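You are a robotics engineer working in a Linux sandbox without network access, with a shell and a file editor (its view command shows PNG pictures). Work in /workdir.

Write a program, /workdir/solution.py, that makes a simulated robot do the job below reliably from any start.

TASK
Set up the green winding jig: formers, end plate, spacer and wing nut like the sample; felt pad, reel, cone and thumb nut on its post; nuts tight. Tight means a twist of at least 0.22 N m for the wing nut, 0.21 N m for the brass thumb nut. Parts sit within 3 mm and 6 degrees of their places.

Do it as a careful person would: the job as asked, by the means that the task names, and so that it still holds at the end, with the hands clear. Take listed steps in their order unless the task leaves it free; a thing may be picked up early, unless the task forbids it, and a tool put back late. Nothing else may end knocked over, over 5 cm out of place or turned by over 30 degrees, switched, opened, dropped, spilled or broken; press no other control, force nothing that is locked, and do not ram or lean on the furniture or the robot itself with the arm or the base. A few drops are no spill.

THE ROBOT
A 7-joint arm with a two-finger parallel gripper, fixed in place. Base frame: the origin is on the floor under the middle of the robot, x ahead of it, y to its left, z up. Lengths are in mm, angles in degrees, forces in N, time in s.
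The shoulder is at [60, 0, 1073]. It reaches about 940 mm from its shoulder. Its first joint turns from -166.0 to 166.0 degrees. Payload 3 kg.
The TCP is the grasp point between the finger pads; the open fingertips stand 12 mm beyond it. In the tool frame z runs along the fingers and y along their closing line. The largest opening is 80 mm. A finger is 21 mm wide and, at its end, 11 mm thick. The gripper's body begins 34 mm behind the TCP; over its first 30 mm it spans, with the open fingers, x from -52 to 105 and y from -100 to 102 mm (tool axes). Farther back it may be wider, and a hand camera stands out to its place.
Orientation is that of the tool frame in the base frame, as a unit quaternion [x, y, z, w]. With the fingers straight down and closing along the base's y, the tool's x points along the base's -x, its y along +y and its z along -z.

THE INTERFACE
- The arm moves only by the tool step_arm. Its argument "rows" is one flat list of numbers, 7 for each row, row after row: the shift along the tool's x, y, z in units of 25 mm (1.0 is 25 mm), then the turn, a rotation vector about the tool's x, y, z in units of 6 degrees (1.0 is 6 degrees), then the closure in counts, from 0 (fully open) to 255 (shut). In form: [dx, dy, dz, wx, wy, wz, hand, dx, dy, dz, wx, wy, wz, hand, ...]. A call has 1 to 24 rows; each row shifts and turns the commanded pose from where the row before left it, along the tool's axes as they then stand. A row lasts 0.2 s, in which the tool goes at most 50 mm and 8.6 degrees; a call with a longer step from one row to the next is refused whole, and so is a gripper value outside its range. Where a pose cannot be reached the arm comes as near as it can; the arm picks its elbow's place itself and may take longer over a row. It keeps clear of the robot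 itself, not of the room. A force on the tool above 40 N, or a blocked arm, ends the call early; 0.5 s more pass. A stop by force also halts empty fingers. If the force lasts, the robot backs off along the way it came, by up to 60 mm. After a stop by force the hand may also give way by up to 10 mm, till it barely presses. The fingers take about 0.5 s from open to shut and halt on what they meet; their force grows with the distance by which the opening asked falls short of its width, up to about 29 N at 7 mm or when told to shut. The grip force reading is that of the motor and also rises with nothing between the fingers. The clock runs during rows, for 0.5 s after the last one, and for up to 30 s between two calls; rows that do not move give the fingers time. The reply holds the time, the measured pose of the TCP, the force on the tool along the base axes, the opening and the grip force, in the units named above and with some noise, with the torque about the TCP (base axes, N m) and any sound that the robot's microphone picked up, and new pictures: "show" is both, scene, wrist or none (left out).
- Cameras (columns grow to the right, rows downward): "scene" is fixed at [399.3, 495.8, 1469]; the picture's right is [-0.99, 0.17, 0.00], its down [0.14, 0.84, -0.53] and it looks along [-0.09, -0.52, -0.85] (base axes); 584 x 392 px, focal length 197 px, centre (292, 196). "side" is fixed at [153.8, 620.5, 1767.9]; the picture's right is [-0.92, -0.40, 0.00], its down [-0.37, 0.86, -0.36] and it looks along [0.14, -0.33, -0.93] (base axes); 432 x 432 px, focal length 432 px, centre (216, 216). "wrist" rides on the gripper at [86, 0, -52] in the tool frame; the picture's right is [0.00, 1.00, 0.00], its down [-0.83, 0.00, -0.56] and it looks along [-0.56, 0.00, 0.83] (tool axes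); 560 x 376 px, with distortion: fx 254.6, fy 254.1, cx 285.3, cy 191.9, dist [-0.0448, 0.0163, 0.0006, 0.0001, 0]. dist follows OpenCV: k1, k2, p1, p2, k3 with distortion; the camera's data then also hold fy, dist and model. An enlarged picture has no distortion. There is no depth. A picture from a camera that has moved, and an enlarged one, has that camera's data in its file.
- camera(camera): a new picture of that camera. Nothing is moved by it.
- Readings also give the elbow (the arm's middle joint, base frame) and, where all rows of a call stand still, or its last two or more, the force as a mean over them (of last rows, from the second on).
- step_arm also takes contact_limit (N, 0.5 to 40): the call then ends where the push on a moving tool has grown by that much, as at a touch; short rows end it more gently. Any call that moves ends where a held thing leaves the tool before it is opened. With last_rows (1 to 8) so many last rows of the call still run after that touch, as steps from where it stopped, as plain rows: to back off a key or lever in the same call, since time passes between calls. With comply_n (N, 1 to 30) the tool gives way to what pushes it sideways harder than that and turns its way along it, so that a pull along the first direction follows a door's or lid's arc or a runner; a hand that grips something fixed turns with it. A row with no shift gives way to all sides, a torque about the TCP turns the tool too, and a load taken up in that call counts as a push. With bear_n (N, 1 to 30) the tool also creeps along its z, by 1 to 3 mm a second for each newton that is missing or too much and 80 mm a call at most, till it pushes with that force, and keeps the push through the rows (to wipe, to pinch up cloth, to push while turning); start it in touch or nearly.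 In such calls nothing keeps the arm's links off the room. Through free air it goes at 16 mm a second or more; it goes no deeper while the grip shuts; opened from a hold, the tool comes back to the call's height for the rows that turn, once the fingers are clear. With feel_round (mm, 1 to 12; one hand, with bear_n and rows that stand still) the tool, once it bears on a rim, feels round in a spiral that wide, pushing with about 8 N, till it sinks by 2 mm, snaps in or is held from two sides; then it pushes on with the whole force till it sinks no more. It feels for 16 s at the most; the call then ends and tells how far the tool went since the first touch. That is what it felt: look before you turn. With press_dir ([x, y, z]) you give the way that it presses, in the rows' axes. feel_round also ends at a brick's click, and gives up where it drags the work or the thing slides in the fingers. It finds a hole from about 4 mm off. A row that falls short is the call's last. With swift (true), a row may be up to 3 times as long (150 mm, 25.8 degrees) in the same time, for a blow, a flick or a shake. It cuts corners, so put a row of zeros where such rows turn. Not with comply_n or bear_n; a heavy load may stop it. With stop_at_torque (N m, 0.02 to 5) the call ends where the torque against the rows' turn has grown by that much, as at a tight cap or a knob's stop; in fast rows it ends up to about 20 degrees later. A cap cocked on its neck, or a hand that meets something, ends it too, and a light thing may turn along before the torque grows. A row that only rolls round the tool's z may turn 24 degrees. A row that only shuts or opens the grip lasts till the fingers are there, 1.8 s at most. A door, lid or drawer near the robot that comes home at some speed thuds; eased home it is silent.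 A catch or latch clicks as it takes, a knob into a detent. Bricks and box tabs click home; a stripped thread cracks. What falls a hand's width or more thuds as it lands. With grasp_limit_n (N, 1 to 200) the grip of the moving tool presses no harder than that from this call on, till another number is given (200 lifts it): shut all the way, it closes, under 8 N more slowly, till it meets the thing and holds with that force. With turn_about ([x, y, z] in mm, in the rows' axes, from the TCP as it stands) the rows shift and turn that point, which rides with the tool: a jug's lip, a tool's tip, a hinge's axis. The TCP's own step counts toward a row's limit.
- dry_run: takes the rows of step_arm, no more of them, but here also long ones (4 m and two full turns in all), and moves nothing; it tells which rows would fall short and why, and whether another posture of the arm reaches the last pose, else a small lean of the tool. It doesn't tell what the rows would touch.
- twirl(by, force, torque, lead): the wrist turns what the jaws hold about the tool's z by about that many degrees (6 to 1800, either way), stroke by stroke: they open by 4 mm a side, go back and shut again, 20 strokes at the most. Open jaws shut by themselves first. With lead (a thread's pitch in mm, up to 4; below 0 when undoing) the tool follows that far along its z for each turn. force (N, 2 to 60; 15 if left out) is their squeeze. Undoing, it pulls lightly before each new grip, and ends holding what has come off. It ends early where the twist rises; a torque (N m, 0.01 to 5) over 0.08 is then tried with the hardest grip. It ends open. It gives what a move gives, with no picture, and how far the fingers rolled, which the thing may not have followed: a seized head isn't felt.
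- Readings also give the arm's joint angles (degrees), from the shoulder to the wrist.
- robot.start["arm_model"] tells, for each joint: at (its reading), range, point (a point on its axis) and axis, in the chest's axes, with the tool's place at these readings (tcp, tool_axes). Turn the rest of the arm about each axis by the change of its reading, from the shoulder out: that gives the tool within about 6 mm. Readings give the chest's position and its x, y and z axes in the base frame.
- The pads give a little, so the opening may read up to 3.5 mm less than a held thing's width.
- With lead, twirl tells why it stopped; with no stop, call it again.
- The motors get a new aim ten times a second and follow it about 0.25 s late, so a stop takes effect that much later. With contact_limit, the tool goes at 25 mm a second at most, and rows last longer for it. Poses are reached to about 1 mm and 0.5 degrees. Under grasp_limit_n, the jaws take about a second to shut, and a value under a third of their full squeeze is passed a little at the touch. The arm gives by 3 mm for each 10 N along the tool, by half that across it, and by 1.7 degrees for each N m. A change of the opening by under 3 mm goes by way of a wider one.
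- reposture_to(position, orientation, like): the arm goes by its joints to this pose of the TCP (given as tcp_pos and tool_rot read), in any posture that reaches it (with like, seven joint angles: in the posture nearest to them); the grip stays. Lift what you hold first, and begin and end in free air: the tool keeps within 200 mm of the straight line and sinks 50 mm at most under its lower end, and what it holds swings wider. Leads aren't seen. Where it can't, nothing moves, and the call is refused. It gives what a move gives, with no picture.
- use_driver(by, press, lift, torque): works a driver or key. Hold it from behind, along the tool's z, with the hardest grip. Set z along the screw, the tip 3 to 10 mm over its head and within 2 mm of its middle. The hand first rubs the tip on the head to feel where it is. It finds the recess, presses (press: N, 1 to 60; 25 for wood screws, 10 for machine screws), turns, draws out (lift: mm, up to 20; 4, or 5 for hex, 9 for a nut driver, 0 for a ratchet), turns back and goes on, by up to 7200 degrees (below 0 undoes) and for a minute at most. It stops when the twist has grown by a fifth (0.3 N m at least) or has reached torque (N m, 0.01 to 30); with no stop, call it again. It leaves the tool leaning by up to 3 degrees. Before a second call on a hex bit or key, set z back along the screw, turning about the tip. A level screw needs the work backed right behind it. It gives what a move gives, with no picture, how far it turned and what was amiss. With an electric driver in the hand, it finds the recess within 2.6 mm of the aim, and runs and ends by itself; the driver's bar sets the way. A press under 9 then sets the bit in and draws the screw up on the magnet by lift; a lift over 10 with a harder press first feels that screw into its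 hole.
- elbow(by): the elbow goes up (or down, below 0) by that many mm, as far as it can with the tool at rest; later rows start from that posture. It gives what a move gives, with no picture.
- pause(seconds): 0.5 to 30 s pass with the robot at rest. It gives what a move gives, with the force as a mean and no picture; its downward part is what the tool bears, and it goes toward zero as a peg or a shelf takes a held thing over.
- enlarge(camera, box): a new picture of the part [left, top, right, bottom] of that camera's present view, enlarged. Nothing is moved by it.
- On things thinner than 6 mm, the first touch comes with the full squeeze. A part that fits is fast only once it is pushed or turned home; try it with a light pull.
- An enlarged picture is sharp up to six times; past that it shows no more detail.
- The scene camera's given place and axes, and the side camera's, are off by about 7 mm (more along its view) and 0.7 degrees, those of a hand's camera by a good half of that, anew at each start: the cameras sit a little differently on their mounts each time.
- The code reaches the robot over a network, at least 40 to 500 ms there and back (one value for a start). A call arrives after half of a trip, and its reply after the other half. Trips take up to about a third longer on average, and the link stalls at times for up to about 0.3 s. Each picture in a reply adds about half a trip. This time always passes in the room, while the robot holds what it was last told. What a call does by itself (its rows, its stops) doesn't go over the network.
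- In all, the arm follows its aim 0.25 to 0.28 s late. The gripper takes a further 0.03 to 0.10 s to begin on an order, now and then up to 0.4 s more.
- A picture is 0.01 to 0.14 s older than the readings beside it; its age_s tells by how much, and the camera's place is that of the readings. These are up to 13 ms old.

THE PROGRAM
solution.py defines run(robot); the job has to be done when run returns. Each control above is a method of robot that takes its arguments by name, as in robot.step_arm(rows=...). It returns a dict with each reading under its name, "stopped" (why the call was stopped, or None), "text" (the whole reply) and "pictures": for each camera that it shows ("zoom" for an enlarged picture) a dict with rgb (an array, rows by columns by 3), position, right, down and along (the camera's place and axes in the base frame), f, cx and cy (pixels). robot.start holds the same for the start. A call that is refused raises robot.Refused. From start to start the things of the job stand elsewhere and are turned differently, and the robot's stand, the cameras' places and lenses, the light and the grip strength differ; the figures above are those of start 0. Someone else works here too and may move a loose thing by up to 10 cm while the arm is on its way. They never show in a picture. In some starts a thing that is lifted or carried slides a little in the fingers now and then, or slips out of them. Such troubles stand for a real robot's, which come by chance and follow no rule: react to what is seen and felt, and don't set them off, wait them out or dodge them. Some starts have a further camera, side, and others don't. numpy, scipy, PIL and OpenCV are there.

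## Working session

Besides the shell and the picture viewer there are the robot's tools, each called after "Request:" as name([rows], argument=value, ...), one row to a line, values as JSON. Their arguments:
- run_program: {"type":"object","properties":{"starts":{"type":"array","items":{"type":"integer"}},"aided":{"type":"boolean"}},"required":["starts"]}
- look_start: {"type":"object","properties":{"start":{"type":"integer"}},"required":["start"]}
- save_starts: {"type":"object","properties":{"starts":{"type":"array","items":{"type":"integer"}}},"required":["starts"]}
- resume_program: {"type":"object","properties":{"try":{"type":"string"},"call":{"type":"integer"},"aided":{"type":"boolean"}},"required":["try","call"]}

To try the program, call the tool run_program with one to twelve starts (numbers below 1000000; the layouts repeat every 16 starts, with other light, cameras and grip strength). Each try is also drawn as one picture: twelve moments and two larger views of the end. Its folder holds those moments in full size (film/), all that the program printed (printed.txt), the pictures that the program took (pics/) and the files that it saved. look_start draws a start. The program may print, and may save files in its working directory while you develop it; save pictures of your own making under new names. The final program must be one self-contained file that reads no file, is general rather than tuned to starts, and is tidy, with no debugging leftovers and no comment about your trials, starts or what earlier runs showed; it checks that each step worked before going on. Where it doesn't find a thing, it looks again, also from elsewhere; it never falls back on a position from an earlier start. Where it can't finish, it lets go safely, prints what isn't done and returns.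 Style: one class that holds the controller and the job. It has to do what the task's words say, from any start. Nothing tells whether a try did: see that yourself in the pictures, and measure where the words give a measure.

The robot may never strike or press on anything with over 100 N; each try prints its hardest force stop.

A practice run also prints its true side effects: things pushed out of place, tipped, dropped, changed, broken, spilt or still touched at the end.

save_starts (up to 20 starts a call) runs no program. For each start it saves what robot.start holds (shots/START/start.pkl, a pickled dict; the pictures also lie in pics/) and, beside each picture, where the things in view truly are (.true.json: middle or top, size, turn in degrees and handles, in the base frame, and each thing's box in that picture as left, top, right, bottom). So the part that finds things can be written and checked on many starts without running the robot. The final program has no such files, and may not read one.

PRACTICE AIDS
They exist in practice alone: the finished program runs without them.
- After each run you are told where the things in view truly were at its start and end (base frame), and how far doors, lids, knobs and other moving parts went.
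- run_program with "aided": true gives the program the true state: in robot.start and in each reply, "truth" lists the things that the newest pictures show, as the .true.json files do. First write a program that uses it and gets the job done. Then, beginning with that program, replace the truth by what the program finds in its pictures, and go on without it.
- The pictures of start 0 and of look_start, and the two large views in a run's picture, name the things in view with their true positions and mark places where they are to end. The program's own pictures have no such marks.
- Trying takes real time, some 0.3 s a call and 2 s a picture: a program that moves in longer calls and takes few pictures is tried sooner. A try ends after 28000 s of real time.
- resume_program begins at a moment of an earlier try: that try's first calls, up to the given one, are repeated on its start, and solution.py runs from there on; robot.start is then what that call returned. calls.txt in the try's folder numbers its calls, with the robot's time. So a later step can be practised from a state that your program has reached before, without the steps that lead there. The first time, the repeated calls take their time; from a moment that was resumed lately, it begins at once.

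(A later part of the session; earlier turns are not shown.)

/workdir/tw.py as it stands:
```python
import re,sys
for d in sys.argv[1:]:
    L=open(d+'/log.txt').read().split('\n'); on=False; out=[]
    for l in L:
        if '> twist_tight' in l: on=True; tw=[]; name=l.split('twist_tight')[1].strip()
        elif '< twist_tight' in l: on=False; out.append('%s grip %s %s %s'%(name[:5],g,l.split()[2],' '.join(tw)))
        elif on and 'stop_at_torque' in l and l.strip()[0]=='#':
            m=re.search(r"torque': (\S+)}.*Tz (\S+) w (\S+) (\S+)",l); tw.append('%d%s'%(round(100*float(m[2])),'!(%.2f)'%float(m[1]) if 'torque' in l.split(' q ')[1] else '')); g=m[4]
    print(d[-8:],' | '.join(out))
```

Request:
run_program(starts=[82,176,177,178,179,180,181,182,183,184,185,186])

```text
start 82: the program ran to its end; ended at 1055 s after 571 calls; force stops 1, the hardest at 40 N; side effects: none; picture: runs/059_start82/film.png
truly, at the start (base frame, mm): largest former middle [701.0, -307.0, 767.0], turned -93.0 degrees; large former middle [825.0, -70.0, 767.0], turned -59.0 degrees; small former middle [691.0, -468.0, 767.0], turned 180.0 degrees; smallest former middle [689.0, -166.0, 767.0], turned 83.0 degrees; end plate middle [807.0, 100.0, 765.0], turned -162.0 degrees; aluminium spacer middle [697.0, -98.0, 768.0], turned 125.0 degrees; red felt pad middle [773.0, -495.0, 764.0], turned -141.0 degrees; copper reel middle [791.0, -415.0, 782.0], turned -82.0 degrees; black cone middle [844.0, 62.0, 773.0], turned 53.0 degrees; wing nut middle [798.0, -222.0, 768.0], turned 49.0 degrees; brass thumb nut middle [768.0, 186.0, 767.0], turned -114.0 degrees
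truly, at the end (base frame, mm): largest former middle [690.0, 112.0, 819.0], turned -90.0 degrees; large former middle [690.0, 112.0, 834.0], turned -90.0 degrees; small former middle [690.0, 112.0, 849.0], turned -90.0 degrees; smallest former middle [690.0, 112.0, 864.0], turned 90.0 degrees; end plate middle [690.0, 112.0, 877.0], turned -90.0 degrees; aluminium spacer middle [689.0, 112.0, 890.0], turned 144.0 degrees; red felt pad middle [690.0, -8.0, 784.0], turned -9.0 degrees; copper reel middle [690.0, -9.0, 810.0], turned 57.0 degrees; black cone middle [690.0, -8.0, 834.0], turned 51.0 degrees; wing nut middle [690.0, 112.0, 906.0], turned 77.0 degrees; brass thumb nut middle [690.0, -8.0, 849.0], turned -92.0 degrees; cone holder middle [690.0, 220.0, 768.0], turned 0.0 degrees; plastic tub middle [1000.0, -60.0, 803.0], turned 90.0 degrees; parts tray middle [951.0, 150.0, 772.0], turned 90.0 degrees; sample former set middle [740.0, 315.0, 823.0], turned -90.0 degrees
The small former slipped out of the fingers.
The small former slipped out of the fingers.
The jig is set up and both nuts are tight.

start 176: the program ran to its end; ended at 897 s after 533 calls; force stops 0; side effects: none; picture: runs/059_start176/film.png
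truly, at the start (base frame, mm): largest former middle [484.0, 265.0, 767.0], turned -32.0 degrees; large former middle [326.0, 416.0, 767.0], turned 106.0 degrees; small former middle [557.0, 146.0, 767.0], turned -103.0 degrees; smallest former middle [395.0, 324.0, 767.0], turned -39.0 degrees; end plate middle [372.0, 531.0, 765.0], turned -139.0 degrees; aluminium spacer middle [472.0, 511.0, 768.0], turned -56.0 degrees; red felt pad middle [550.0, 366.0, 764.0], turned -57.0 degrees; copper reel middle [602.0, 320.0, 782.0], turned -45.0 degrees; black cone middle [243.0, 615.0, 770.0], turned -157.0 degrees; wing nut middle [447.0, 445.0, 768.0], turned 58.0 degrees; brass thumb nut middle [230.0, 446.0, 773.0], turned 8.0 degrees; oil can middle [704.0, 364.0, 853.0], turned 155.0 degrees
truly, at the end (base frame, mm): largest former middle [161.0, 602.0, 819.0], turned -45.0 degrees; large former middle [161.0, 602.0, 834.0], turned 135.0 degrees; small former middle [161.0, 602.0, 849.0], turned -45.0 degrees; smallest former middle [161.0, 602.0, 864.0], turned -45.0 degrees; end plate middle [161.0, 602.0, 877.0], turned -45.0 degrees; aluminium spacer middle [162.0, 603.0, 890.0], turned -25.0 degrees; red felt pad middle [246.0, 518.0, 784.0], turned 65.0 degrees; copper reel middle [246.0, 518.0, 810.0], turned 46.0 degrees; black cone middle [246.0, 518.0, 834.0], turned -153.0 degrees; wing nut middle [161.0, 602.0, 906.0], turned -43.0 degrees; brass thumb nut middle [246.0, 518.0, 849.0], turned 158.0 degrees; cone holder middle [85.0, 679.0, 768.0], turned 45.0 degrees; plastic tub middle [502.0, 700.0, 803.0], turned 135.0 degrees; parts tray middle [318.0, 813.0, 772.0], turned 135.0 degrees; sample former set middle [53.0, 781.0, 823.0],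 turned -45.0 degrees
The felt pad slipped out of the fingers.
The jig is set up and both nuts are tight.

start 177: the program ran to its end; ended at 923 s after 446 calls; force stops 0; side effects: none; picture: runs/059_start177/film.png
truly, at the start (base frame, mm): largest former middle [677.0, 255.0, 767.0], turned 21.0 degrees; large former middle [523.0, 203.0, 767.0], turned 152.0 degrees; small former middle [863.0, 11.0, 767.0], turned -29.0 degrees; smallest former middle [643.0, 92.0, 767.0], turned -144.0 degrees; end plate middle [561.0, 391.0, 765.0], turned 55.0 degrees; aluminium spacer middle [715.0, 36.0, 768.0], turned -93.0 degrees; red felt pad middle [774.0, -64.0, 764.0], turned -4.0 degrees; copper reel middle [729.0, 142.0, 782.0], turned -55.0 degrees; black cone middle [489.0, 461.0, 768.0], turned 13.0 degrees; wing nut middle [555.0, 306.0, 768.0], turned 103.0 degrees; brass thumb nut middle [408.0, 540.0, 767.0], turned 96.0 degrees
truly, at the end (base frame, mm): largest former middle [373.0, 391.0, 819.0], turned 135.0 degrees; large former middle [373.0, 390.0, 834.0], turned 135.0 degrees; small former middle [373.0, 390.0, 849.0], turned -45.0 degrees; smallest former middle [373.0, 390.0, 864.0], turned -45.0 degrees; end plate middle [374.0, 390.0, 877.0], turned 135.0 degrees; aluminium spacer middle [373.0, 391.0, 890.0], turned -42.0 degrees; red felt pad middle [459.0, 306.0, 784.0], turned 45.0 degrees; copper reel middle [458.0, 305.0, 810.0], turned -4.0 degrees; black cone middle [458.0, 305.0, 834.0], turned 61.0 degrees; wing nut middle [373.0, 390.0, 906.0], turned -70.0 degrees; brass thumb nut middle [458.0, 305.0, 849.0], turned -108.0 degrees; cone holder middle [340.0, 506.0, 768.0], turned 37.0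 degrees; plastic tub middle [714.0, 488.0, 803.0], turned 135.0 degrees; parts tray middle [530.0, 601.0, 772.0], turned 135.0 degrees; sample former set middle [265.0, 569.0, 823.0], turned -45.0 degrees
The jig is set up and both nuts are tight.

start 178: the program ran to its end; ended at 1030 s after 495 calls; force stops 0; side effects: none; picture: runs/059_start178/film.png
truly, at the start (base frame, mm): largest former middle [701.0, -307.0, 767.0], turned -93.0 degrees; large former middle [825.0, -70.0, 767.0], turned -59.0 degrees; small former middle [692.0, -468.0, 767.0], turned 180.0 degrees; smallest former middle [689.0, -166.0, 767.0], turned 83.0 degrees; end plate middle [807.0, 101.0, 765.0], turned -162.0 degrees; aluminium spacer middle [697.0, -98.0, 768.0], turned 125.0 degrees; red felt pad middle [773.0, -495.0, 764.0], turned -141.0 degrees; copper reel middle [792.0, -415.0, 782.0], turned -82.0 degrees; black cone middle [844.0, 62.0, 773.0], turned 53.0 degrees; wing nut middle [799.0, -221.0, 768.0], turned 49.0 degrees; brass thumb nut middle [768.0, 186.0, 767.0], turned -114.0 degrees
truly, at the end (base frame, mm): largest former middle [690.0, 112.0, 819.0], turned -90.0 degrees; large former middle [690.0, 112.0, 834.0], turned -90.0 degrees; small former middle [690.0, 112.0, 849.0], turned -90.0 degrees; smallest former middle [690.0, 112.0, 864.0], turned 90.0 degrees; end plate middle [690.0, 112.0, 877.0], turned -90.0 degrees; aluminium spacer middle [689.0, 113.0, 890.0], turned 146.0 degrees; red felt pad middle [690.0, -8.0, 784.0], turned 10.0 degrees; copper reel middle [690.0, -8.0, 810.0], turned 58.0 degrees; black cone middle [690.0, -8.0, 834.0], turned -11.0 degrees; wing nut middle [690.0, 112.0,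 906.0], turned 81.0 degrees; brass thumb nut middle [690.0, -8.0, 849.0], turned -116.0 degrees; cone holder middle [690.0, 220.0, 768.0], turned 0.0 degrees; plastic tub middle [1000.0, -60.0, 803.0], turned 90.0 degrees; parts tray middle [950.0, 150.0, 772.0], turned 90.0 degrees; sample former set middle [740.0, 315.0, 823.0], turned -90.0 degrees
The jig is set up and both nuts are tight.

start 179: the program ran to its end; ended at 937 s after 461 calls; force stops 0; side effects: none; picture: runs/059_start179/film.png
truly, at the start (base frame, mm): largest former middle [727.0, 157.0, 767.0], turned -50.0 degrees; large former middle [581.0, 302.0, 767.0], turned -44.0 degrees; small former middle [806.0, 57.0, 767.0], turned 125.0 degrees; smallest former middle [687.0, 251.0, 767.0], turned -31.0 degrees; end plate middle [646.0, 437.0, 765.0], turned 63.0 degrees; aluminium spacer middle [742.0, 352.0, 768.0], turned -94.0 degrees; red felt pad middle [797.0, 231.0, 764.0], turned -55.0 degrees; copper reel middle [871.0, 158.0, 782.0], turned -55.0 degrees; black cone middle [315.0, 477.0, 768.0], turned -154.0 degrees; wing nut middle [541.0, 499.0, 768.0], turned 135.0 degrees; brass thumb nut middle [560.0, 390.0, 767.0], turned -43.0 degrees
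truly, at the end (base frame, mm): largest former middle [409.0, 496.0, 819.0], turned -45.0 degrees; large former middle [409.0, 496.0, 834.0], turned -45.0 degrees; small former middle [409.0, 496.0, 849.0], turned 135.0 degrees; smallest former middle [409.0, 496.0, 864.0], turned -45.0 degrees; end plate middle [409.0, 496.0, 877.0], turned 135.0 degrees; aluminium spacer middle [409.0, 496.0, 889.0], turned -66.0 degrees; red felt pad middle [493.0, 412.0, 784.0], turned 56.0 degrees; copper reel middle [493.0, 412.0, 810.0], turned 128.0 degrees; black cone middle [493.0, 411.0, 834.0], turned 151.0 degrees; wing nut middle [409.0, 496.0, 906.0], turned -72.0 degrees; brass thumb nut middle [494.0, 412.0, 849.0], turned 131.0 degrees; cone holder middle [332.0, 573.0, 768.0], turned 45.0 degrees; plastic tub middle [750.0, 594.0, 803.0], turned 135.0 degrees; parts tray middle [566.0, 707.0, 772.0], turned 135.0 degrees; sample former set middle [301.0, 675.0, 823.0], turned -45.0 degrees
The jig is set up and both nuts are tight.

start 180: the program ran to its end; ended at 784 s after 469 calls; force stops 0; side effects: none; picture: runs/059_start180/film.png
truly, at the start (base frame, mm): largest former middle [301.0, 535.0, 767.0], turned 57.0 degrees; large former middle [200.0, 454.0, 767.0], turned -116.0 degrees; small former middle [366.0, 240.0, 767.0], turned -55.0 degrees; smallest former middle [287.0, 330.0, 767.0], turned -54.0 degrees; end plate middle [394.0, 429.0, 765.0], turned -46.0 degrees; aluminium spacer middle [122.0, 390.0, 768.0], turned 160.0 degrees; red felt pad middle [486.0, 261.0, 764.0], turned 5.0 degrees; copper reel middle [455.0, 152.0, 782.0], turned 114.0 degrees; black cone middle [43.0, 686.0, 768.0], turned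 64.0 degrees; wing nut middle [215.0, 609.0, 768.0], turned 125.0 degrees; brass thumb nut middle [149.0, 479.0, 775.0], turned -114.0 degrees
truly, at the end (base frame, mm): largest former middle [20.0, 603.0, 819.0], turned 135.0 degrees; large former middle [20.0, 603.0, 834.0], turned -45.0 degrees; small former middle [20.0, 603.0, 849.0], turned -45.0 degrees; smallest former middle [20.0, 602.0, 864.0], turned -45.0 degrees; end plate middle [20.0, 602.0, 877.0], turned -45.0 degrees; aluminium spacer middle [20.0, 603.0, 890.0], turned 169.0 degrees; red felt pad middle [105.0, 517.0, 784.0], turned 54.0 degrees; copper reel middle [105.0, 517.0, 810.0], turned 180.0 degrees; black cone middle [105.0, 517.0, 834.0], turned -175.0 degrees; wing nut middle [20.0, 602.0, 906.0], turned 149.0 degrees; brass thumb nut middle [105.0, 518.0, 849.0], turned 77.0 degrees; cone holder middle [-57.0, 679.0, 768.0], turned 45.0 degrees; plastic tub middle [361.0, 700.0, 803.0], turned 135.0 degrees; parts tray middle [177.0, 813.0, 772.0], turned 135.0 degrees; sample former set middle [-88.0, 781.0, 823.0], turned -45.0 degrees
The thumb nut slipped out of the fingers.
The jig is set up and both nuts are tight.

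start 181: the program ran to its end; ended at 752 s after 427 calls; force stops 0; side effects: none; picture: runs/059_start181/film.png
truly, at the start (base frame, mm): largest former middle [580.0, 119.0, 767.0], turned -44.0 degrees; large former middle [381.0, 220.0, 767.0], turned -84.0 degrees; small former middle [628.0, -7.0, 767.0], turned -16.0 degrees; smallest former middle [487.0, 154.0, 767.0], turned -51.0 degrees; end plate middle [548.0, 325.0, 765.0], turned 67.0 degrees; aluminium spacer middle [390.0, 440.0, 768.0], turned -66.0 degrees; red felt pad middle [745.0, 35.0, 764.0], turned -80.0 degrees; copper reel middle [620.0, 237.0, 782.0], turned -132.0 degrees; black cone middle [330.0, 491.0, 768.0], turned -37.0 degrees; wing nut middle [381.0, 528.0, 768.0], turned 49.0 degrees; brass thumb nut middle [460.0, 366.0, 767.0], turned 74.0 degrees
truly, at the end (base frame, mm): largest former middle [267.0, 426.0, 819.0], turned -45.0 degrees; large former middle [267.0, 425.0, 834.0], turned -45.0 degrees; small former middle [267.0, 426.0, 849.0], turned 135.0 degrees; smallest former middle [267.0, 426.0, 864.0], turned -45.0 degrees; end plate middle [267.0, 426.0, 877.0], turned 134.0 degrees; aluminium spacer middle [267.0, 425.0, 889.0], turned -60.0 degrees; red felt pad middle [352.0, 340.0, 784.0], turned -31.0 degrees; copper reel middle [352.0, 341.0, 810.0], turned 29.0 degrees; black cone middle [352.0, 341.0, 834.0], turned 143.0 degrees; wing nut middle [267.0, 426.0, 906.0], turned 115.0 degrees; brass thumb nut middle [352.0, 341.0, 849.0], turned 81.0 degrees; cone holder middle [191.0, 502.0, 768.0], turned 45.0 degrees; plastic tub middle [608.0, 523.0, 803.0], turned 135.0 degrees; parts tray middle [424.0, 636.0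, 772.0], turned 135.0 degrees; sample former set middle [159.0, 605.0, 823.0], turned -45.0 degrees
The jig is set up and both nuts are tight.

start 182: the program ran to its end; ended at 694 s after 427 calls; force stops 0; side effects: none; picture: runs/059_start182/film.png
truly, at the start (base frame, mm): largest former middle [586.0, 184.0, 767.0], turned -48.0 degrees; large former middle [408.0, 293.0, 767.0], turned -41.0 degrees; small former middle [660.0, 94.0, 767.0], turned 170.0 degrees; smallest former middle [553.0, 299.0, 767.0], turned -34.0 degrees; end plate middle [507.0, 374.0, 765.0], turned 116.0 degrees; aluminium spacer middle [493.0, 214.0, 768.0], turned 109.0 degrees; red felt pad middle [659.0, 256.0, 764.0], turned -46.0 degrees; copper reel middle [709.0, 214.0, 782.0], turned -45.0 degrees; black cone middle [396.0, 520.0, 768.0], turned -62.0 degrees; wing nut middle [454.0, 477.0, 768.0], turned -158.0 degrees; brass thumb nut middle [330.0, 533.0, 767.0], turned 27.0 degrees; cone holder middle [191.0, 573.0, 768.0], turned 45.0 degrees; sample former set middle [159.0, 675.0, 823.0], turned -45.0 degrees
truly, at the end (base frame, mm): largest former middle [267.0, 496.0, 819.0], turned -45.0 degrees; large former middle [267.0, 496.0, 834.0], turned -45.0 degrees; small former middle [267.0, 497.0, 849.0], turned -45.0 degrees; smallest former middle [267.0, 496.0, 864.0], turned -45.0 degrees; end plate middle [267.0, 496.0, 877.0], turned 135.0 degrees; aluminium spacer middle [268.0, 496.0, 890.0], turned 146.0 degrees; red felt pad middle [352.0, 411.0, 784.0], turned 75.0 degrees; copper reel middle [353.0, 411.0, 810.0], turned 35.0 degrees; black cone middle [352.0, 412.0, 834.0], turned -108.0 degrees; wing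 nut middle [267.0, 496.0, 906.0], turned 154.0 degrees; brass thumb nut middle [352.0, 412.0, 849.0], turned 30.0 degrees; cone holder middle [191.0, 573.0, 768.0], turned 45.0 degrees; plastic tub middle [608.0, 594.0, 803.0], turned 135.0 degrees; parts tray middle [424.0, 707.0, 772.0], turned 135.0 degrees; sample former set middle [159.0, 675.0, 823.0], turned -45.0 degrees
The jig is set up and both nuts are tight.

start 183: the program ran to its end; ended at 1208 s after 652 calls; force stops 0; side effects: none; picture: runs/059_start183/film.png
truly, at the start (base frame, mm): largest former middle [181.0, -638.0, 767.0], turned -128.0 degrees; large former middle [367.0, -425.0, 767.0], turned -96.0 degrees; small former middle [98.0, -708.0, 767.0], turned 70.0 degrees; smallest former middle [237.0, -538.0, 767.0], turned 132.0 degrees; end plate middle [553.0, -447.0, 765.0], turned 57.0 degrees; aluminium spacer middle [288.0, -613.0, 768.0], turned 13.0 degrees; red felt pad middle [392.0, -631.0, 764.0], turned -63.0 degrees; copper reel middle [202.0, -770.0, 782.0], turned -140.0 degrees; black cone middle [447.0, -526.0, 768.0], turned 74.0 degrees; wing nut middle [337.0, -678.0, 768.0], turned -3.0 degrees; brass thumb nut middle [571.0, -363.0, 767.0], turned 144.0 degrees
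truly, at the end (base frame, mm): largest former middle [532.0, -303.0, 819.0], turned -135.0 degrees; large former middle [532.0, -302.0, 834.0], turned -135.0 degrees; small former middle [531.0, -303.0, 849.0], turned 45.0 degrees; smallest former middle [531.0, -303.0, 864.0], turned -135.0 degrees; end plate middle [532.0, -303.0, 877.0], turned 46.0 degrees; aluminium spacer middle [531.0, -303.0, 890.0], turned 42.0 degrees; red felt pad middle [447.0, -387.0, 784.0], turned -23.0 degrees; copper reel middle [447.0, -388.0, 810.0], turned -90.0 degrees; black cone middle [447.0, -388.0, 834.0], turned -128.0 degrees; wing nut middle [532.0, -303.0, 906.0], turned -128.0 degrees; brass thumb nut middle [447.0, -387.0, 849.0], turned 106.0 degrees; cone holder middle [608.0, -226.0, 768.0], turned -45.0 degrees; plastic tub middle [629.0, -643.0, 803.0], turned 45.0 degrees; parts tray middle [742.0, -460.0, 772.0], turned 45.0 degrees; sample former set middle [711.0, -194.0, 823.0], turned -135.0 degrees
The largest former slipped out of the fingers.
The wing nut slipped out of the fingers.
The wing nut slipped out of the fingers.
The jig is set up and both nuts are tight.

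start 184: the program ran to its end; ended at 1402 s after 770 calls; force stops 0; side effects: none; picture: runs/059_start184/film.png
truly, at the start (base frame, mm): largest former middle [647.0, 184.0, 767.0], turned -48.0 degrees; large former middle [506.0, 325.0, 767.0], turned -58.0 degrees; small former middle [733.0, 39.0, 767.0], turned 46.0 degrees; smallest former middle [581.0, 256.0, 767.0], turned -45.0 degrees; end plate middle [631.0, 388.0, 765.0], turned 41.0 degrees; aluminium spacer middle [694.0, 118.0, 768.0], turned 163.0 degrees; red felt pad middle [690.0, 299.0, 764.0], turned -39.0 degrees; copper reel middle [784.0, 171.0, 782.0], turned 19.0 degrees; black cone middle [495.0, 532.0, 768.0], turned -54.0 degrees; wing nut middle [538.0, 189.0, 768.0], turned -79.0 degrees; brass thumb nut middle [540.0, 489.0, 767.0], turned 35.0 degrees
truly, at the end (base frame, mm): largest former middle [338.0, 496.0, 819.0], turned -45.0 degrees; large former middle [338.0, 496.0, 834.0], turned -45.0 degrees; small former middle [338.0, 496.0, 849.0], turned 135.0 degrees; smallest former middle [338.0, 496.0, 864.0], turned -45.0 degrees; end plate middle [338.0, 496.0, 877.0], turned 135.0 degrees; aluminium spacer middle [338.0, 496.0, 890.0], turned 149.0 degrees; red felt pad middle [423.0, 412.0, 784.0], turned 122.0 degrees; copper reel middle [423.0, 411.0, 810.0], turned 69.0 degrees; black cone middle [423.0, 412.0, 834.0], turned 61.0 degrees; wing nut middle [338.0, 496.0, 906.0], turned -58.0 degrees; brass thumb nut middle [423.0, 412.0, 849.0], turned 81.0 degrees; cone holder middle [262.0, 573.0, 768.0], turned 45.0 degrees; sample former set middle [230.0, 675.0, 823.0], turned -45.0 degrees; parts tray middle [497.0,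 716.0, 772.0], turned 137.0 degrees; plastic tub middle [698.0, 603.0, 803.0], turned 138.0 degrees
The spacer slipped out of the fingers.
The spacer slipped out of the fingers.
The thumb nut slipped out of the fingers.
The thumb nut slipped out of the fingers.
The jig is set up and both nuts are tight.

start 185: the program ran to its end; ended at 827 s after 467 calls; force stops 0; side effects: none; picture: runs/059_start185/film.png
truly, at the start (base frame, mm): largest former middle [745.0, 142.0, 767.0], turned -45.0 degrees; large former middle [567.0, 245.0, 767.0], turned -123.0 degrees; small former middle [828.0, 40.0, 767.0], turned -5.0 degrees; smallest former middle [694.0, 289.0, 767.0], turned -59.0 degrees; end plate middle [587.0, 499.0, 765.0], turned -137.0 degrees; aluminium spacer middle [519.0, 541.0, 768.0], turned -152.0 degrees; red felt pad middle [837.0, 286.0, 764.0], turned 97.0 degrees; copper reel middle [629.0, 373.0, 782.0], turned 145.0 degrees; black cone middle [469.0, 594.0, 768.0], turned 177.0 degrees; wing nut middle [874.0, 145.0, 768.0], turned 172.0 degrees; brass thumb nut middle [415.0, 396.0, 770.0], turned -114.0 degrees; cone holder middle [368.0, 537.0, 768.0], turned 45.0 degrees; sample former set middle [336.0, 640.0, 823.0], turned -45.0 degrees
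truly, at the end (base frame, mm): largest former middle [444.0, 461.0, 819.0], turned -45.0 degrees; large former middle [444.0, 461.0, 834.0], turned -45.0 degrees; small former middle [444.0, 461.0, 849.0], turned -45.0 degrees; smallest former middle [444.0, 461.0, 864.0], turned -45.0 degrees; end plate middle [444.0, 461.0, 877.0], turned -45.0 degrees; aluminium spacer middle [444.0, 461.0, 890.0], turned -154.0 degrees; red felt pad middle [529.0, 376.0, 784.0], turned -80.0 degrees; copper reel middle [529.0, 376.0, 810.0], turned 153.0 degrees; black cone middle [529.0, 376.0, 834.0], turned -105.0 degrees; wing nut middle [444.0, 461.0, 906.0], turned -42.0 degrees; brass thumb nut middle [529.0, 376.0, 849.0], turned 144.0 degrees; cone holder middle [368.0, 537.0, 768.0], turned 45.0 degrees; plastic tub middle [785.0, 559.0, 803.0], turned 135.0 degrees; sample former set middle [336.0, 640.0, 823.0], turned -45.0 degrees; parts tray middle [601.0, 672.0, 772.0], turned 135.0 degrees
The jig is set up and both nuts are tight.

start 186: the program ran to its end; ended at 975 s after 468 calls; force stops 0; side effects: none; picture: runs/059_start186/film.png
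truly, at the start (base frame, mm): largest former middle [615.0, 286.0, 767.0], turned -44.0 degrees; large former middle [515.0, 374.0, 767.0], turned 119.0 degrees; small former middle [737.0, 136.0, 767.0], turned 4.0 degrees; smallest former middle [595.0, 486.0, 767.0], turned -47.0 degrees; end plate middle [541.0, 561.0, 765.0], turned 142.0 degrees; aluminium spacer middle [474.0, 598.0, 768.0], turned -136.0 degrees; red felt pad middle [689.0, 361.0, 764.0], turned -73.0 degrees; copper reel middle [826.0, 226.0, 782.0], turned 138.0 degrees; black cone middle [327.0, 704.0, 768.0], turned -135.0 degrees; wing nut middle [634.0, 208.0, 768.0], turned 27.0 degrees; brass thumb nut middle [473.0, 630.0, 767.0], turned -24.0 degrees; cone holder middle [262.0, 643.0, 768.0], turned 45.0 degrees; sample former set middle [230.0, 746.0, 823.0], turned -45.0 degrees
truly, at the end (base frame, mm): largest former middle [338.0, 567.0, 819.0], turned -45.0 degrees; large former middle [338.0, 567.0, 834.0], turned 135.0 degrees; small former middle [338.0, 567.0, 849.0], turned 135.0 degrees; smallest former middle [338.0, 567.0, 864.0], turned -45.0 degrees; end plate middle [338.0, 567.0, 877.0], turned 135.0 degrees; aluminium spacer middle [338.0, 567.0, 890.0], turned -134.0 degrees; red felt pad middle [423.0, 483.0, 784.0], turned 87.0 degrees; copper reel middle [423.0, 482.0, 810.0], turned -162.0 degrees; black cone middle [423.0, 482.0, 834.0], turned -57.0 degrees; wing nut middle [338.0, 567.0, 906.0], turned -70.0 degrees; brass thumb nut middle [423.0, 482.0, 849.0], turned 85.0 degrees; cone holder middle [262.0, 643.0, 768.0], turned 45.0 degrees; plastic tub middle [679.0, 665.0, 803.0], turned 135.0 degrees; parts tray middle [495.0, 778.0, 772.0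], turned 135.0 degrees; sample former set middle [230.0, 746.0, 823.0], turned -45.0 degrees
The large former slipped out of the fingers.
The wing nut slipped out of the fingers.
The jig is set up and both nuts are tight.
```

```bash
cd /workdir && python3 sm.py runs/059_start* | cut -c1-520; python3 tw.py runs/059_start* 2>&1 | cut -c1-200 | head -30
```

```text
start176 survey x x x x |clear p(thumbnut) x set_down p(cone) x set_down |largeforme p |largeforme p |smallforme p f |smallforme p |endplate p f |space p f |wingnut p run_down |feltpad PICKFAIL p DROP put_on_pin-FAIL X X X find p f |reel p x set_down p |cone p f |thumbnut p f run_down ||T wingnut |wingnut |wingnut ||T thumbnut |thumbnut |thumbnut END real 1387 cpu 78
start177 survey x x |clear |largeforme p |largeforme p |smallforme p x set_down p |smallforme p |endplate p |space p |wingnut p x set_down p run_down |feltpad p f |reel p |cone p |thumbnut p run_down ||T wingnut |wingnut |wingnut ||T thumbnut |thumbnut |thumbnut END real 1325 cpu 54
start178 survey x x |clear p(cone) x set_down p(thumbnut) x set_down p(endplate) x set_down |largeforme p |largeforme p |smallforme p f |smallforme p |endplate p f |space p |wingnut p run_down |feltpad p x set_down p f |reel p x set_down p |cone p f |thumbnut p run_down ||T wingnut |wingnut |wingnut ||T thumbnut |thumbnut |thumbnut END real 1533 cpu 138
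start179 survey |clear |largeforme p |largeforme p |smallforme p f |smallforme p f |endplate p |space p |wingnut p x set_down p run_down |feltpad p |reel p x set_down p |cone p x set_down p |thumbnut p x set_down p f run_down ||T wingnut |wingnut |wingnut ||T thumbnut |thumbnut |thumbnut END real 1312 cpu 60
start180 survey x |clear p(thumbnut) x set_down p(cone) x set_down |largeforme p |largeforme p f |smallforme p |smallforme p |endplate p |space p f |wingnut p f run_down |feltpad p f |reel p |cone p |thumbnut p DROP put_on_pin-FAIL find p run_down ||T wingnut |wingnut |wingnut ||T thumbnut |thumbnut |thumbnut END real 1294 cpu 55
start181 survey x |clear p(wingnut) x set_down p(cone) x set_down |largeforme p |largeforme p |smallforme p |smallforme p |endplate p |space p |wingnut p run_down |feltpad p f |reel p |cone p |thumbnut p run_down ||T wingnut |wingnut |wingnut ||T thumbnut |thumbnut |thumbnut END real 1199 cpu 63
start182 survey |clear p(thumbnut) x set_down |largeforme p |largeforme p f |smallforme p |smallforme p |endplate p f |space p |wingnut p f run_down |feltpad PICKFAIL p f |reel p |cone PICKFAIL find p f |thumbnut p run_down ||T wingnut |wingnut |wingnut ||T thumbnut |thumbnut |thumbnut END real 1070 cpu 49
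start183 survey x x x |clear p(thumbnut) x set_down |largeforme p DROP put_on_pin-FAIL find p f |largeforme p f |smallforme p f |smallforme p |endplate p f |space PICKFAIL x find p |wingnut p DROP set_down X X x find PICKFAIL p DROP set_down X X x find PICKFAIL x find PICKFAIL x find PICKFAIL PICKFAIL x find PICKFAIL x find p x set_down p f run_down |feltpad p |reel p |cone p |thumbnut p f run_down ||T wingnut |wingnut |wingnut ||T thumbnut |thumbnut |thumbnut END real 1851 cpu 182
start184 survey |clear |largeforme p f |largeforme p |smallforme p |smallforme p f |endplate p f |space p DROP put_on_pin-FAIL x find p DROP put_on_pin-FAIL X X X X X X x find PICKFAIL PICKFAIL PICKFAIL x find PICKFAIL p x set_down p x set_down p f |wingnut p f run_down |feltpad p |reel p |cone PICKFAIL find PICKFAIL x find PICKFAIL find PICKFAIL find PICKFAIL PICKFAIL find FORCE PICKFAIL PICKFAIL find FORCE PICKFAIL find PICKFAIL X x find p x set_down p f |thumbnut p DROP put_on_pin-FAIL X X find p DROP set_down f
start185 survey x x |clear p(thumbnut) x set_down |largeforme p |largeforme p |smallforme p f |smallforme p |endplate p |space p |wingnut p x set_down p run_down |feltpad p x set_down p f |reel p |cone p |thumbnut p run_down ||T wingnut |wingnut |wingnut ||T thumbnut |thumbnut |thumbnut END real 1341 cpu 75
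start186 survey |clear p(cone) x set_down |largeforme p f |largeforme p DROP put_on_pin-FAIL find p |smallforme p |smallforme p |endplate p |space p f |wingnut p DROP put_on_pin-FAIL find p x set_down p f run_down |feltpad p f |reel p |cone p f |thumbnut p f run_down ||T wingnut |wingnut |wingnut ||T thumbnut |thumbnut |thumbnut END real 1411 cpu 55
start82 survey X X x |clear FORCE PICKFAIL(cone) x find PICKFAIL(cone) PICKFAIL(cone) x find p(cone) x set_down p(thumbnut) x set_down p(endplate) x set_down |largeforme p |largeforme p |smallforme p DROP put_on_pin-FAIL find p DROP put_on_pin-FAIL find p |smallforme p |endplate p |space p |wingnut p f run_down |feltpad p x set_down p f |reel p x set_down p |cone p |thumbnut p run_down ||T wingnut |wingnut |wingnut ||T thumbnut |thumbnut |thumbnut END real 1573 cpu 170
start176 wing  grip 22.7 True 27 13!(0.38) | thumb grip 23.2 True 2 -1 -1 -2 5!(0.25)
start177 wing  grip 20.4 True 28 17!(0.38) | thumb grip 19.8 True 17 17 14 1 -4!(0.25)
start178 wing  grip 24.8 True 32 -5!(0.38) | thumb grip 25.4 True 23 21 19 38 -15!(0.25)
start179 wing  grip 29.0 True 29 11!(0.38) | thumb grip 29.2 True -7!(0.44)
start180 wing  grip 23.2 True 19 17!(0.38) | thumb grip 22.9 True 27 32 24 32 -12!(0.25)
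start181 wing  grip 31.1 True 32 11!(0.38) | thumb grip 33.8 True 2!(0.44)
start182 wing  grip 44.9 True 17 -9!(0.38) | thumb grip 44.1 True -24!(0.44)
start183 wing  grip 44.4 True 21 10!(0.38) | thumb grip 44.2 True -29!(0.44)
start184 wing  grip 25.5 True 36 11!(0.38) | thumb grip 26.5 True 2!(0.44)
start185 wing  grip 24.6 True 10!(0.38) | thumb grip 23.8 True 15 23 22 29 -19!(0.25)
start186 wing  grip 32.1 True 32 4!(0.38) | thumb grip 31.8 True -12!(0.44)
_start82 wing  grip 23.1 True 29 5!(0.38) | thumb grip 23.0 True 4!(0.44)
```

```bash
cd /workdir && grep -nE "> (pick_up|draw)|< (pick_up|choose|lower|way_out|draw)|STOPTEXT" runs/059_start184/log.txt | grep -B3 -A6 -E "cost=([2-9][0-9]|1[0-9][0-9])\.|blocked|draw_clear" | cut -c1-190 | head -80; grep -c "draw_clear" runs/059_start*/log.txt; grep -B6 -A2 "passed its limit" runs/059_start82/log.txt | cut -c1-220
```

```text
691:       < pick_up True cpu 0.4 real 476
699:             STOPTEXT stopped in row 21: the held thing left the tool; the commanded pose is now the measured one
949:       > pick_up spacer 
951:         < choose {tool=<506.8 568.2 780.4 y-14.3 t15.0> hold=<-2.0 1.3 9.1 y85.4 t91.2> span=24.13 opening=38.13 cost=108.89} cpu 1.2 real 615
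966:             STOPTEXT stopped in row 10: the force on the tool changed by as much as was asked; the commanded pose now lies on the row's line, as far along as the tool got
968:             STOPTEXT stopped in row 2: the force on the tool changed by as much as was asked; the commanded pose now lies on the row's line, as far along as the tool got
969:         < lower 10.84 cpu 0.0 real 630
970:       < pick_up False cpu 1.4 real 630
973:       > pick_up spacer 
975:         < choose {tool=<506.7 568.1 780.4 y165.7 t15.0> hold=<2.0 -1.3 9.1 y-94.6 t91.2> span=24.13 opening=38.13 cost=109.78} cpu 1.8 real 632
992:             STOPTEXT stopped in row 10: the force on the tool changed by as much as was asked; the commanded pose now lies on the row's line, as far along as the tool got
994:             STOPTEXT stopped in row 2: the force on the tool changed by as much as was asked; the commanded pose now lies on the row's line, as far along as the tool got
995:         < lower 11.14 cpu 0.0 real 651
996:       < pick_up False cpu 2.0 real 651
999:       > pick_up spacer 
1001:         < choose {tool=<514.4 566.6 776.9 y-14.6 t20.0> hold=<-6.9 0.0 8.5 y0.0 t111.2> span=21.40 opening=35.40 cost=127.47} cpu 1.7 real 653
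1002:         > draw_clear spacer array 
1006:           < way_out <35.2 -28.1 0.0 y0.0 t0.0> cpu 0.0 real 653
1008:           < choose {tool=<518.9 562.2 795.8 y-38.6 t12.0> opening=0 cost=26.95} cpu 0.0 real 653
1020:           < lower 2.60 cpu 0.0 real 667
1025:         < draw_clear True cpu 0.2 real 673
1026:       < pick_up False cpu 2.0 real 673
1090:       > pick_up spacer 
1092:         < choose {tool=<503.9 563.7 780.4 y-7.4 t15.0> hold=<-2.0 1.3 9.1 y85.6 t91.2> span=24.13 opening=38.13 cost=120.43} cpu 1.8 real 703
1107:             STOPTEXT stopped in row 10: the force on the tool changed by as much as was asked; the commanded pose now lies on the row's line, as far along as the tool got
1109:             STOPTEXT stopped in row 2: the force on the tool changed by as much as was asked; the commanded pose now lies on the row's line, as far along as the tool got
1110:         < lower 8.74 cpu 0.0 real 718
1111:       < pick_up False cpu 1.9 real 718
1114:       > pick_up spacer 
1116:         < choose {tool=<503.6 563.6 780.4 y172.6 t15.0> hold=<2.0 -1.3 9.1 y-94.4 t91.2> span=24.13 opening=38.13 cost=119.51} cpu 2.4 real 721
1133:             STOPTEXT stopped in row 10: the force on the tool changed by as much as was asked; the commanded pose now lies on the row's line, as far along as the tool got
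1136:         < lower -0.86 cpu 0.0 real 739
1139:       < pick_up True cpu 2.6 real 741
1160:         < lower -0.06 cpu 0.0 real 756
1199:       > pick_up spacer 
1201:         < choose {tool=<589.4 439.3 777.8 y-123.1 t33.0> hold=<-5.0 0.0 11.1 y-0.0 t123.6> span=21.40 opening=35.40 cost=9.55} cpu 0.2 real 772
--
1724:         < choose {tool=<674.1 413.2 779.5 y-152.3 t0.0> hold=<0.0 0.0 19.0 y-150.0 t0.0> span=28.12 opening=42.12 cost=0.44} cpu 0.3 real 1119
1736:       < pick_up False cpu 0.4 real 1126
1810:       > pick_up cone 
1812:         < choose {tool=<555.6 571.0 786.9 y-124.7 t27.4> hold=<14.3 -4.0 20.9 y-128.0 t38.7> span=36.08 opening=50.08 cost=52.16} cpu 2.4 real 1158
1813:         > draw_clear cone array 
1817:           < way_out <34.2 -29.3 0.0 y0.0 t0.0> cpu 0.0 real 1158
1819:           < choose {tool=<548.3 573.0 798.0 y61.4 t5.0> opening=0 cost=19.97} cpu 0.0 real 1158
1828:               STOPTEXT stopped in row 11: the force on the tool changed by as much as was asked; the commanded pose now lies on the row's line, as far along as the tool got
1831:           < lower 1.59 cpu 0.0 real 1174
1836:         < draw_clear True cpu 0.1 real 1178
1837:       < pick_up False cpu 2.6 real 1178
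1860:       > pick_up cone 
1862:         < choose {tool=<556.9 559.2 782.4 y-107.8 t20.0> hold=<2.2 0.0 22.5 y-104.1 t20.0> span=28.12 opening=35.12 cost=12.64} cpu 2.4 real 1195
1874:       < pick_up False cpu 2.6 real 1202
1897:       > pick_up cone 
1899:         < choose {tool=<558.4 559.7 783.5 y90.2 t40.0> hold=<-11.2 0.0 20.5 y90.0 t40.0> span=28.00 opening=42.00 cost=15.87} cpu 3.7 real 1216
--
1925:         < choose {tool=<558.9 559.4 783.3 y-89.8 t33.0> hold=<8.2 0.0 21.8 y-90.0 t33.0> span=28.00 opening=42.00 cost=17.97} cpu 2.7 real 1239
1939:       < pick_up False cpu 2.8 real 1249
1962:       > pick_up cone 
1964:         < choose {tool=<555.8 561.7 783.4 y49.4 t134.0> hold=<-13.6 0.0 18.9 y55.2 t134.0> span=28.00 opening=35.00 cost=31.79} cpu 4.0 real 1267
1970:           STOPTEXT stopped in row 4: the arm was blocked (forearm on something outside); the commanded pose is now the measured one
1971:       < pick_up False cpu 4.1 real 1277
1974:       > pick_up cone 
1976:         < choose {tool=<556.1 559.8 782.4 y-115.6 t20.0> hold=<2.2 0.0 22.5 y-118.5 t20.0> span=28.12 opening=35.12 cost=35.72} cpu 3.5 real 1281
1990:       < pick_up False cpu 3.6 real 1292
2013:       > pick_up cone 
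2015:         < choose {tool=<558.9 559.9 783.5 y92.5 t40.0> hold=<-11.2 0.0 20.5 y90.0 t40.0> span=28.00 opening=42.00 cost=35.87} cpu 3.8 real 1307
2016:         > draw_clear cone array 
2020:           < way_out <24.9 -37.5 0.0 y0.0 t0.0> cpu 0.0 real 1307
2022:           < choose {tool=<555.7 560.9 792.3 y48.5 t44.0> opening=0 cost=46.05} cpu 0.0 real 1307
2028:             STOPTEXT stopped in row 4: the arm was blocked (forearm on something outside); the commanded pose is now the measured one
2031:         < draw_clear True cpu 0.2 real 1317
2032:       < pick_up False cpu 4.0 real 1317
2053:       > pick_up cone 
2055:         < choose {tool=<559.1 560.6 783.4 y94.6 t134.0> hold=<-13.6 0.0 18.9 y90.0 t134.0> span=28.00 opening=42.00 cost=42.06} cpu 3.5 real 1332
2073:         < lower -0.52 cpu 0.0 real 1351
2078:       < pick_up False cpu 3.7 real 1354
2192:       > pick_up cone 
2194:         < choose {tool=<561.5 563.1 782.7 y-172.5 t18.0> hold=<10.1 -1.1 10.0 y-122.3 t99.8> span=30.38 opening=37.38 cost=27.80} cpu 2.4 real 1408
2211:         < lower -0.02 cpu 0.0 real 1423
2214:       < pick_up True cpu 2.6 real 1424
2235:         < lower -1.23 cpu 0.0 real 1440
runs/059_start176/log.txt:0
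runs/059_start177/log.txt:0
runs/059_start178/log.txt:0
runs/059_start179/log.txt:0
runs/059_start180/log.txt:0
runs/059_start181/log.txt:0
runs/059_start182/log.txt:0
runs/059_start183/log.txt:4
runs/059_start184/log.txt:6
runs/059_start185/log.txt:0
runs/059_start186/log.txt:0
runs/059_start82/log.txt:2
         > lower <846.6 58.1 786.6 y-36.5 t30.0> 
           #66 step 10 {'contact_limit': 4} t136 <846.3 58.0 789.0 y-36.5 t30.2> F [-0.9, 0.5, -0.1] Tz 0.02 w 51.0 0.1 q [-4, 59, 8, 75, 34, 32, -171] stopped in row 10: the force on the tool changed by as much as was a
             STOPTEXT stopped in row 10: the force on the tool changed by as much as was asked; the commanded pose now lies on the row's line, as far along as the tool got
           #67 step 1 {'contact_limit': 4} t137 <846.2 57.3 788.7 y-36.7 t29.9> F [-0.1, 0.7, 0.5] Tz -0.03 w 51.0 0.0 q [-4, 59, 8, 75, 34, 32, -171] stopped in row 1: the force on the tool changed by as much as was ask
             STOPTEXT stopped in row 1: the force on the tool changed by as much as was asked; the commanded pose now lies on the row's line, as far along as the tool got
         < lower 2.05 cpu 0.0 real 266
         #68 step 1  t138 <847.2 55.4 793.3 y-36.8 t30.1> F [0.4, -0.3, -0.3] Tz 0.06 w 0.2 16.3 q [-4, 58, 8, 75, 34, 32, -171] stopped in row 1: the force on the tool passed its limit at 40 N (the  
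           STOPTEXT stopped in row 1: the force on the tool passed its limit at 40 N (the readings are from after the stop); the commanded pose is now the measured one
         #69 step 1  t140 <847.3 56.3 793.2 y-36.6 t30.1> F [0.1, 0.3, 0.1] Tz -0.03 w 50.7 0.0 q [-4, 59, 8, 75, 34, 32, -170]  
           err [0.1, 0.9, -0.1] [-0.0, -0.0, 0.1]
```

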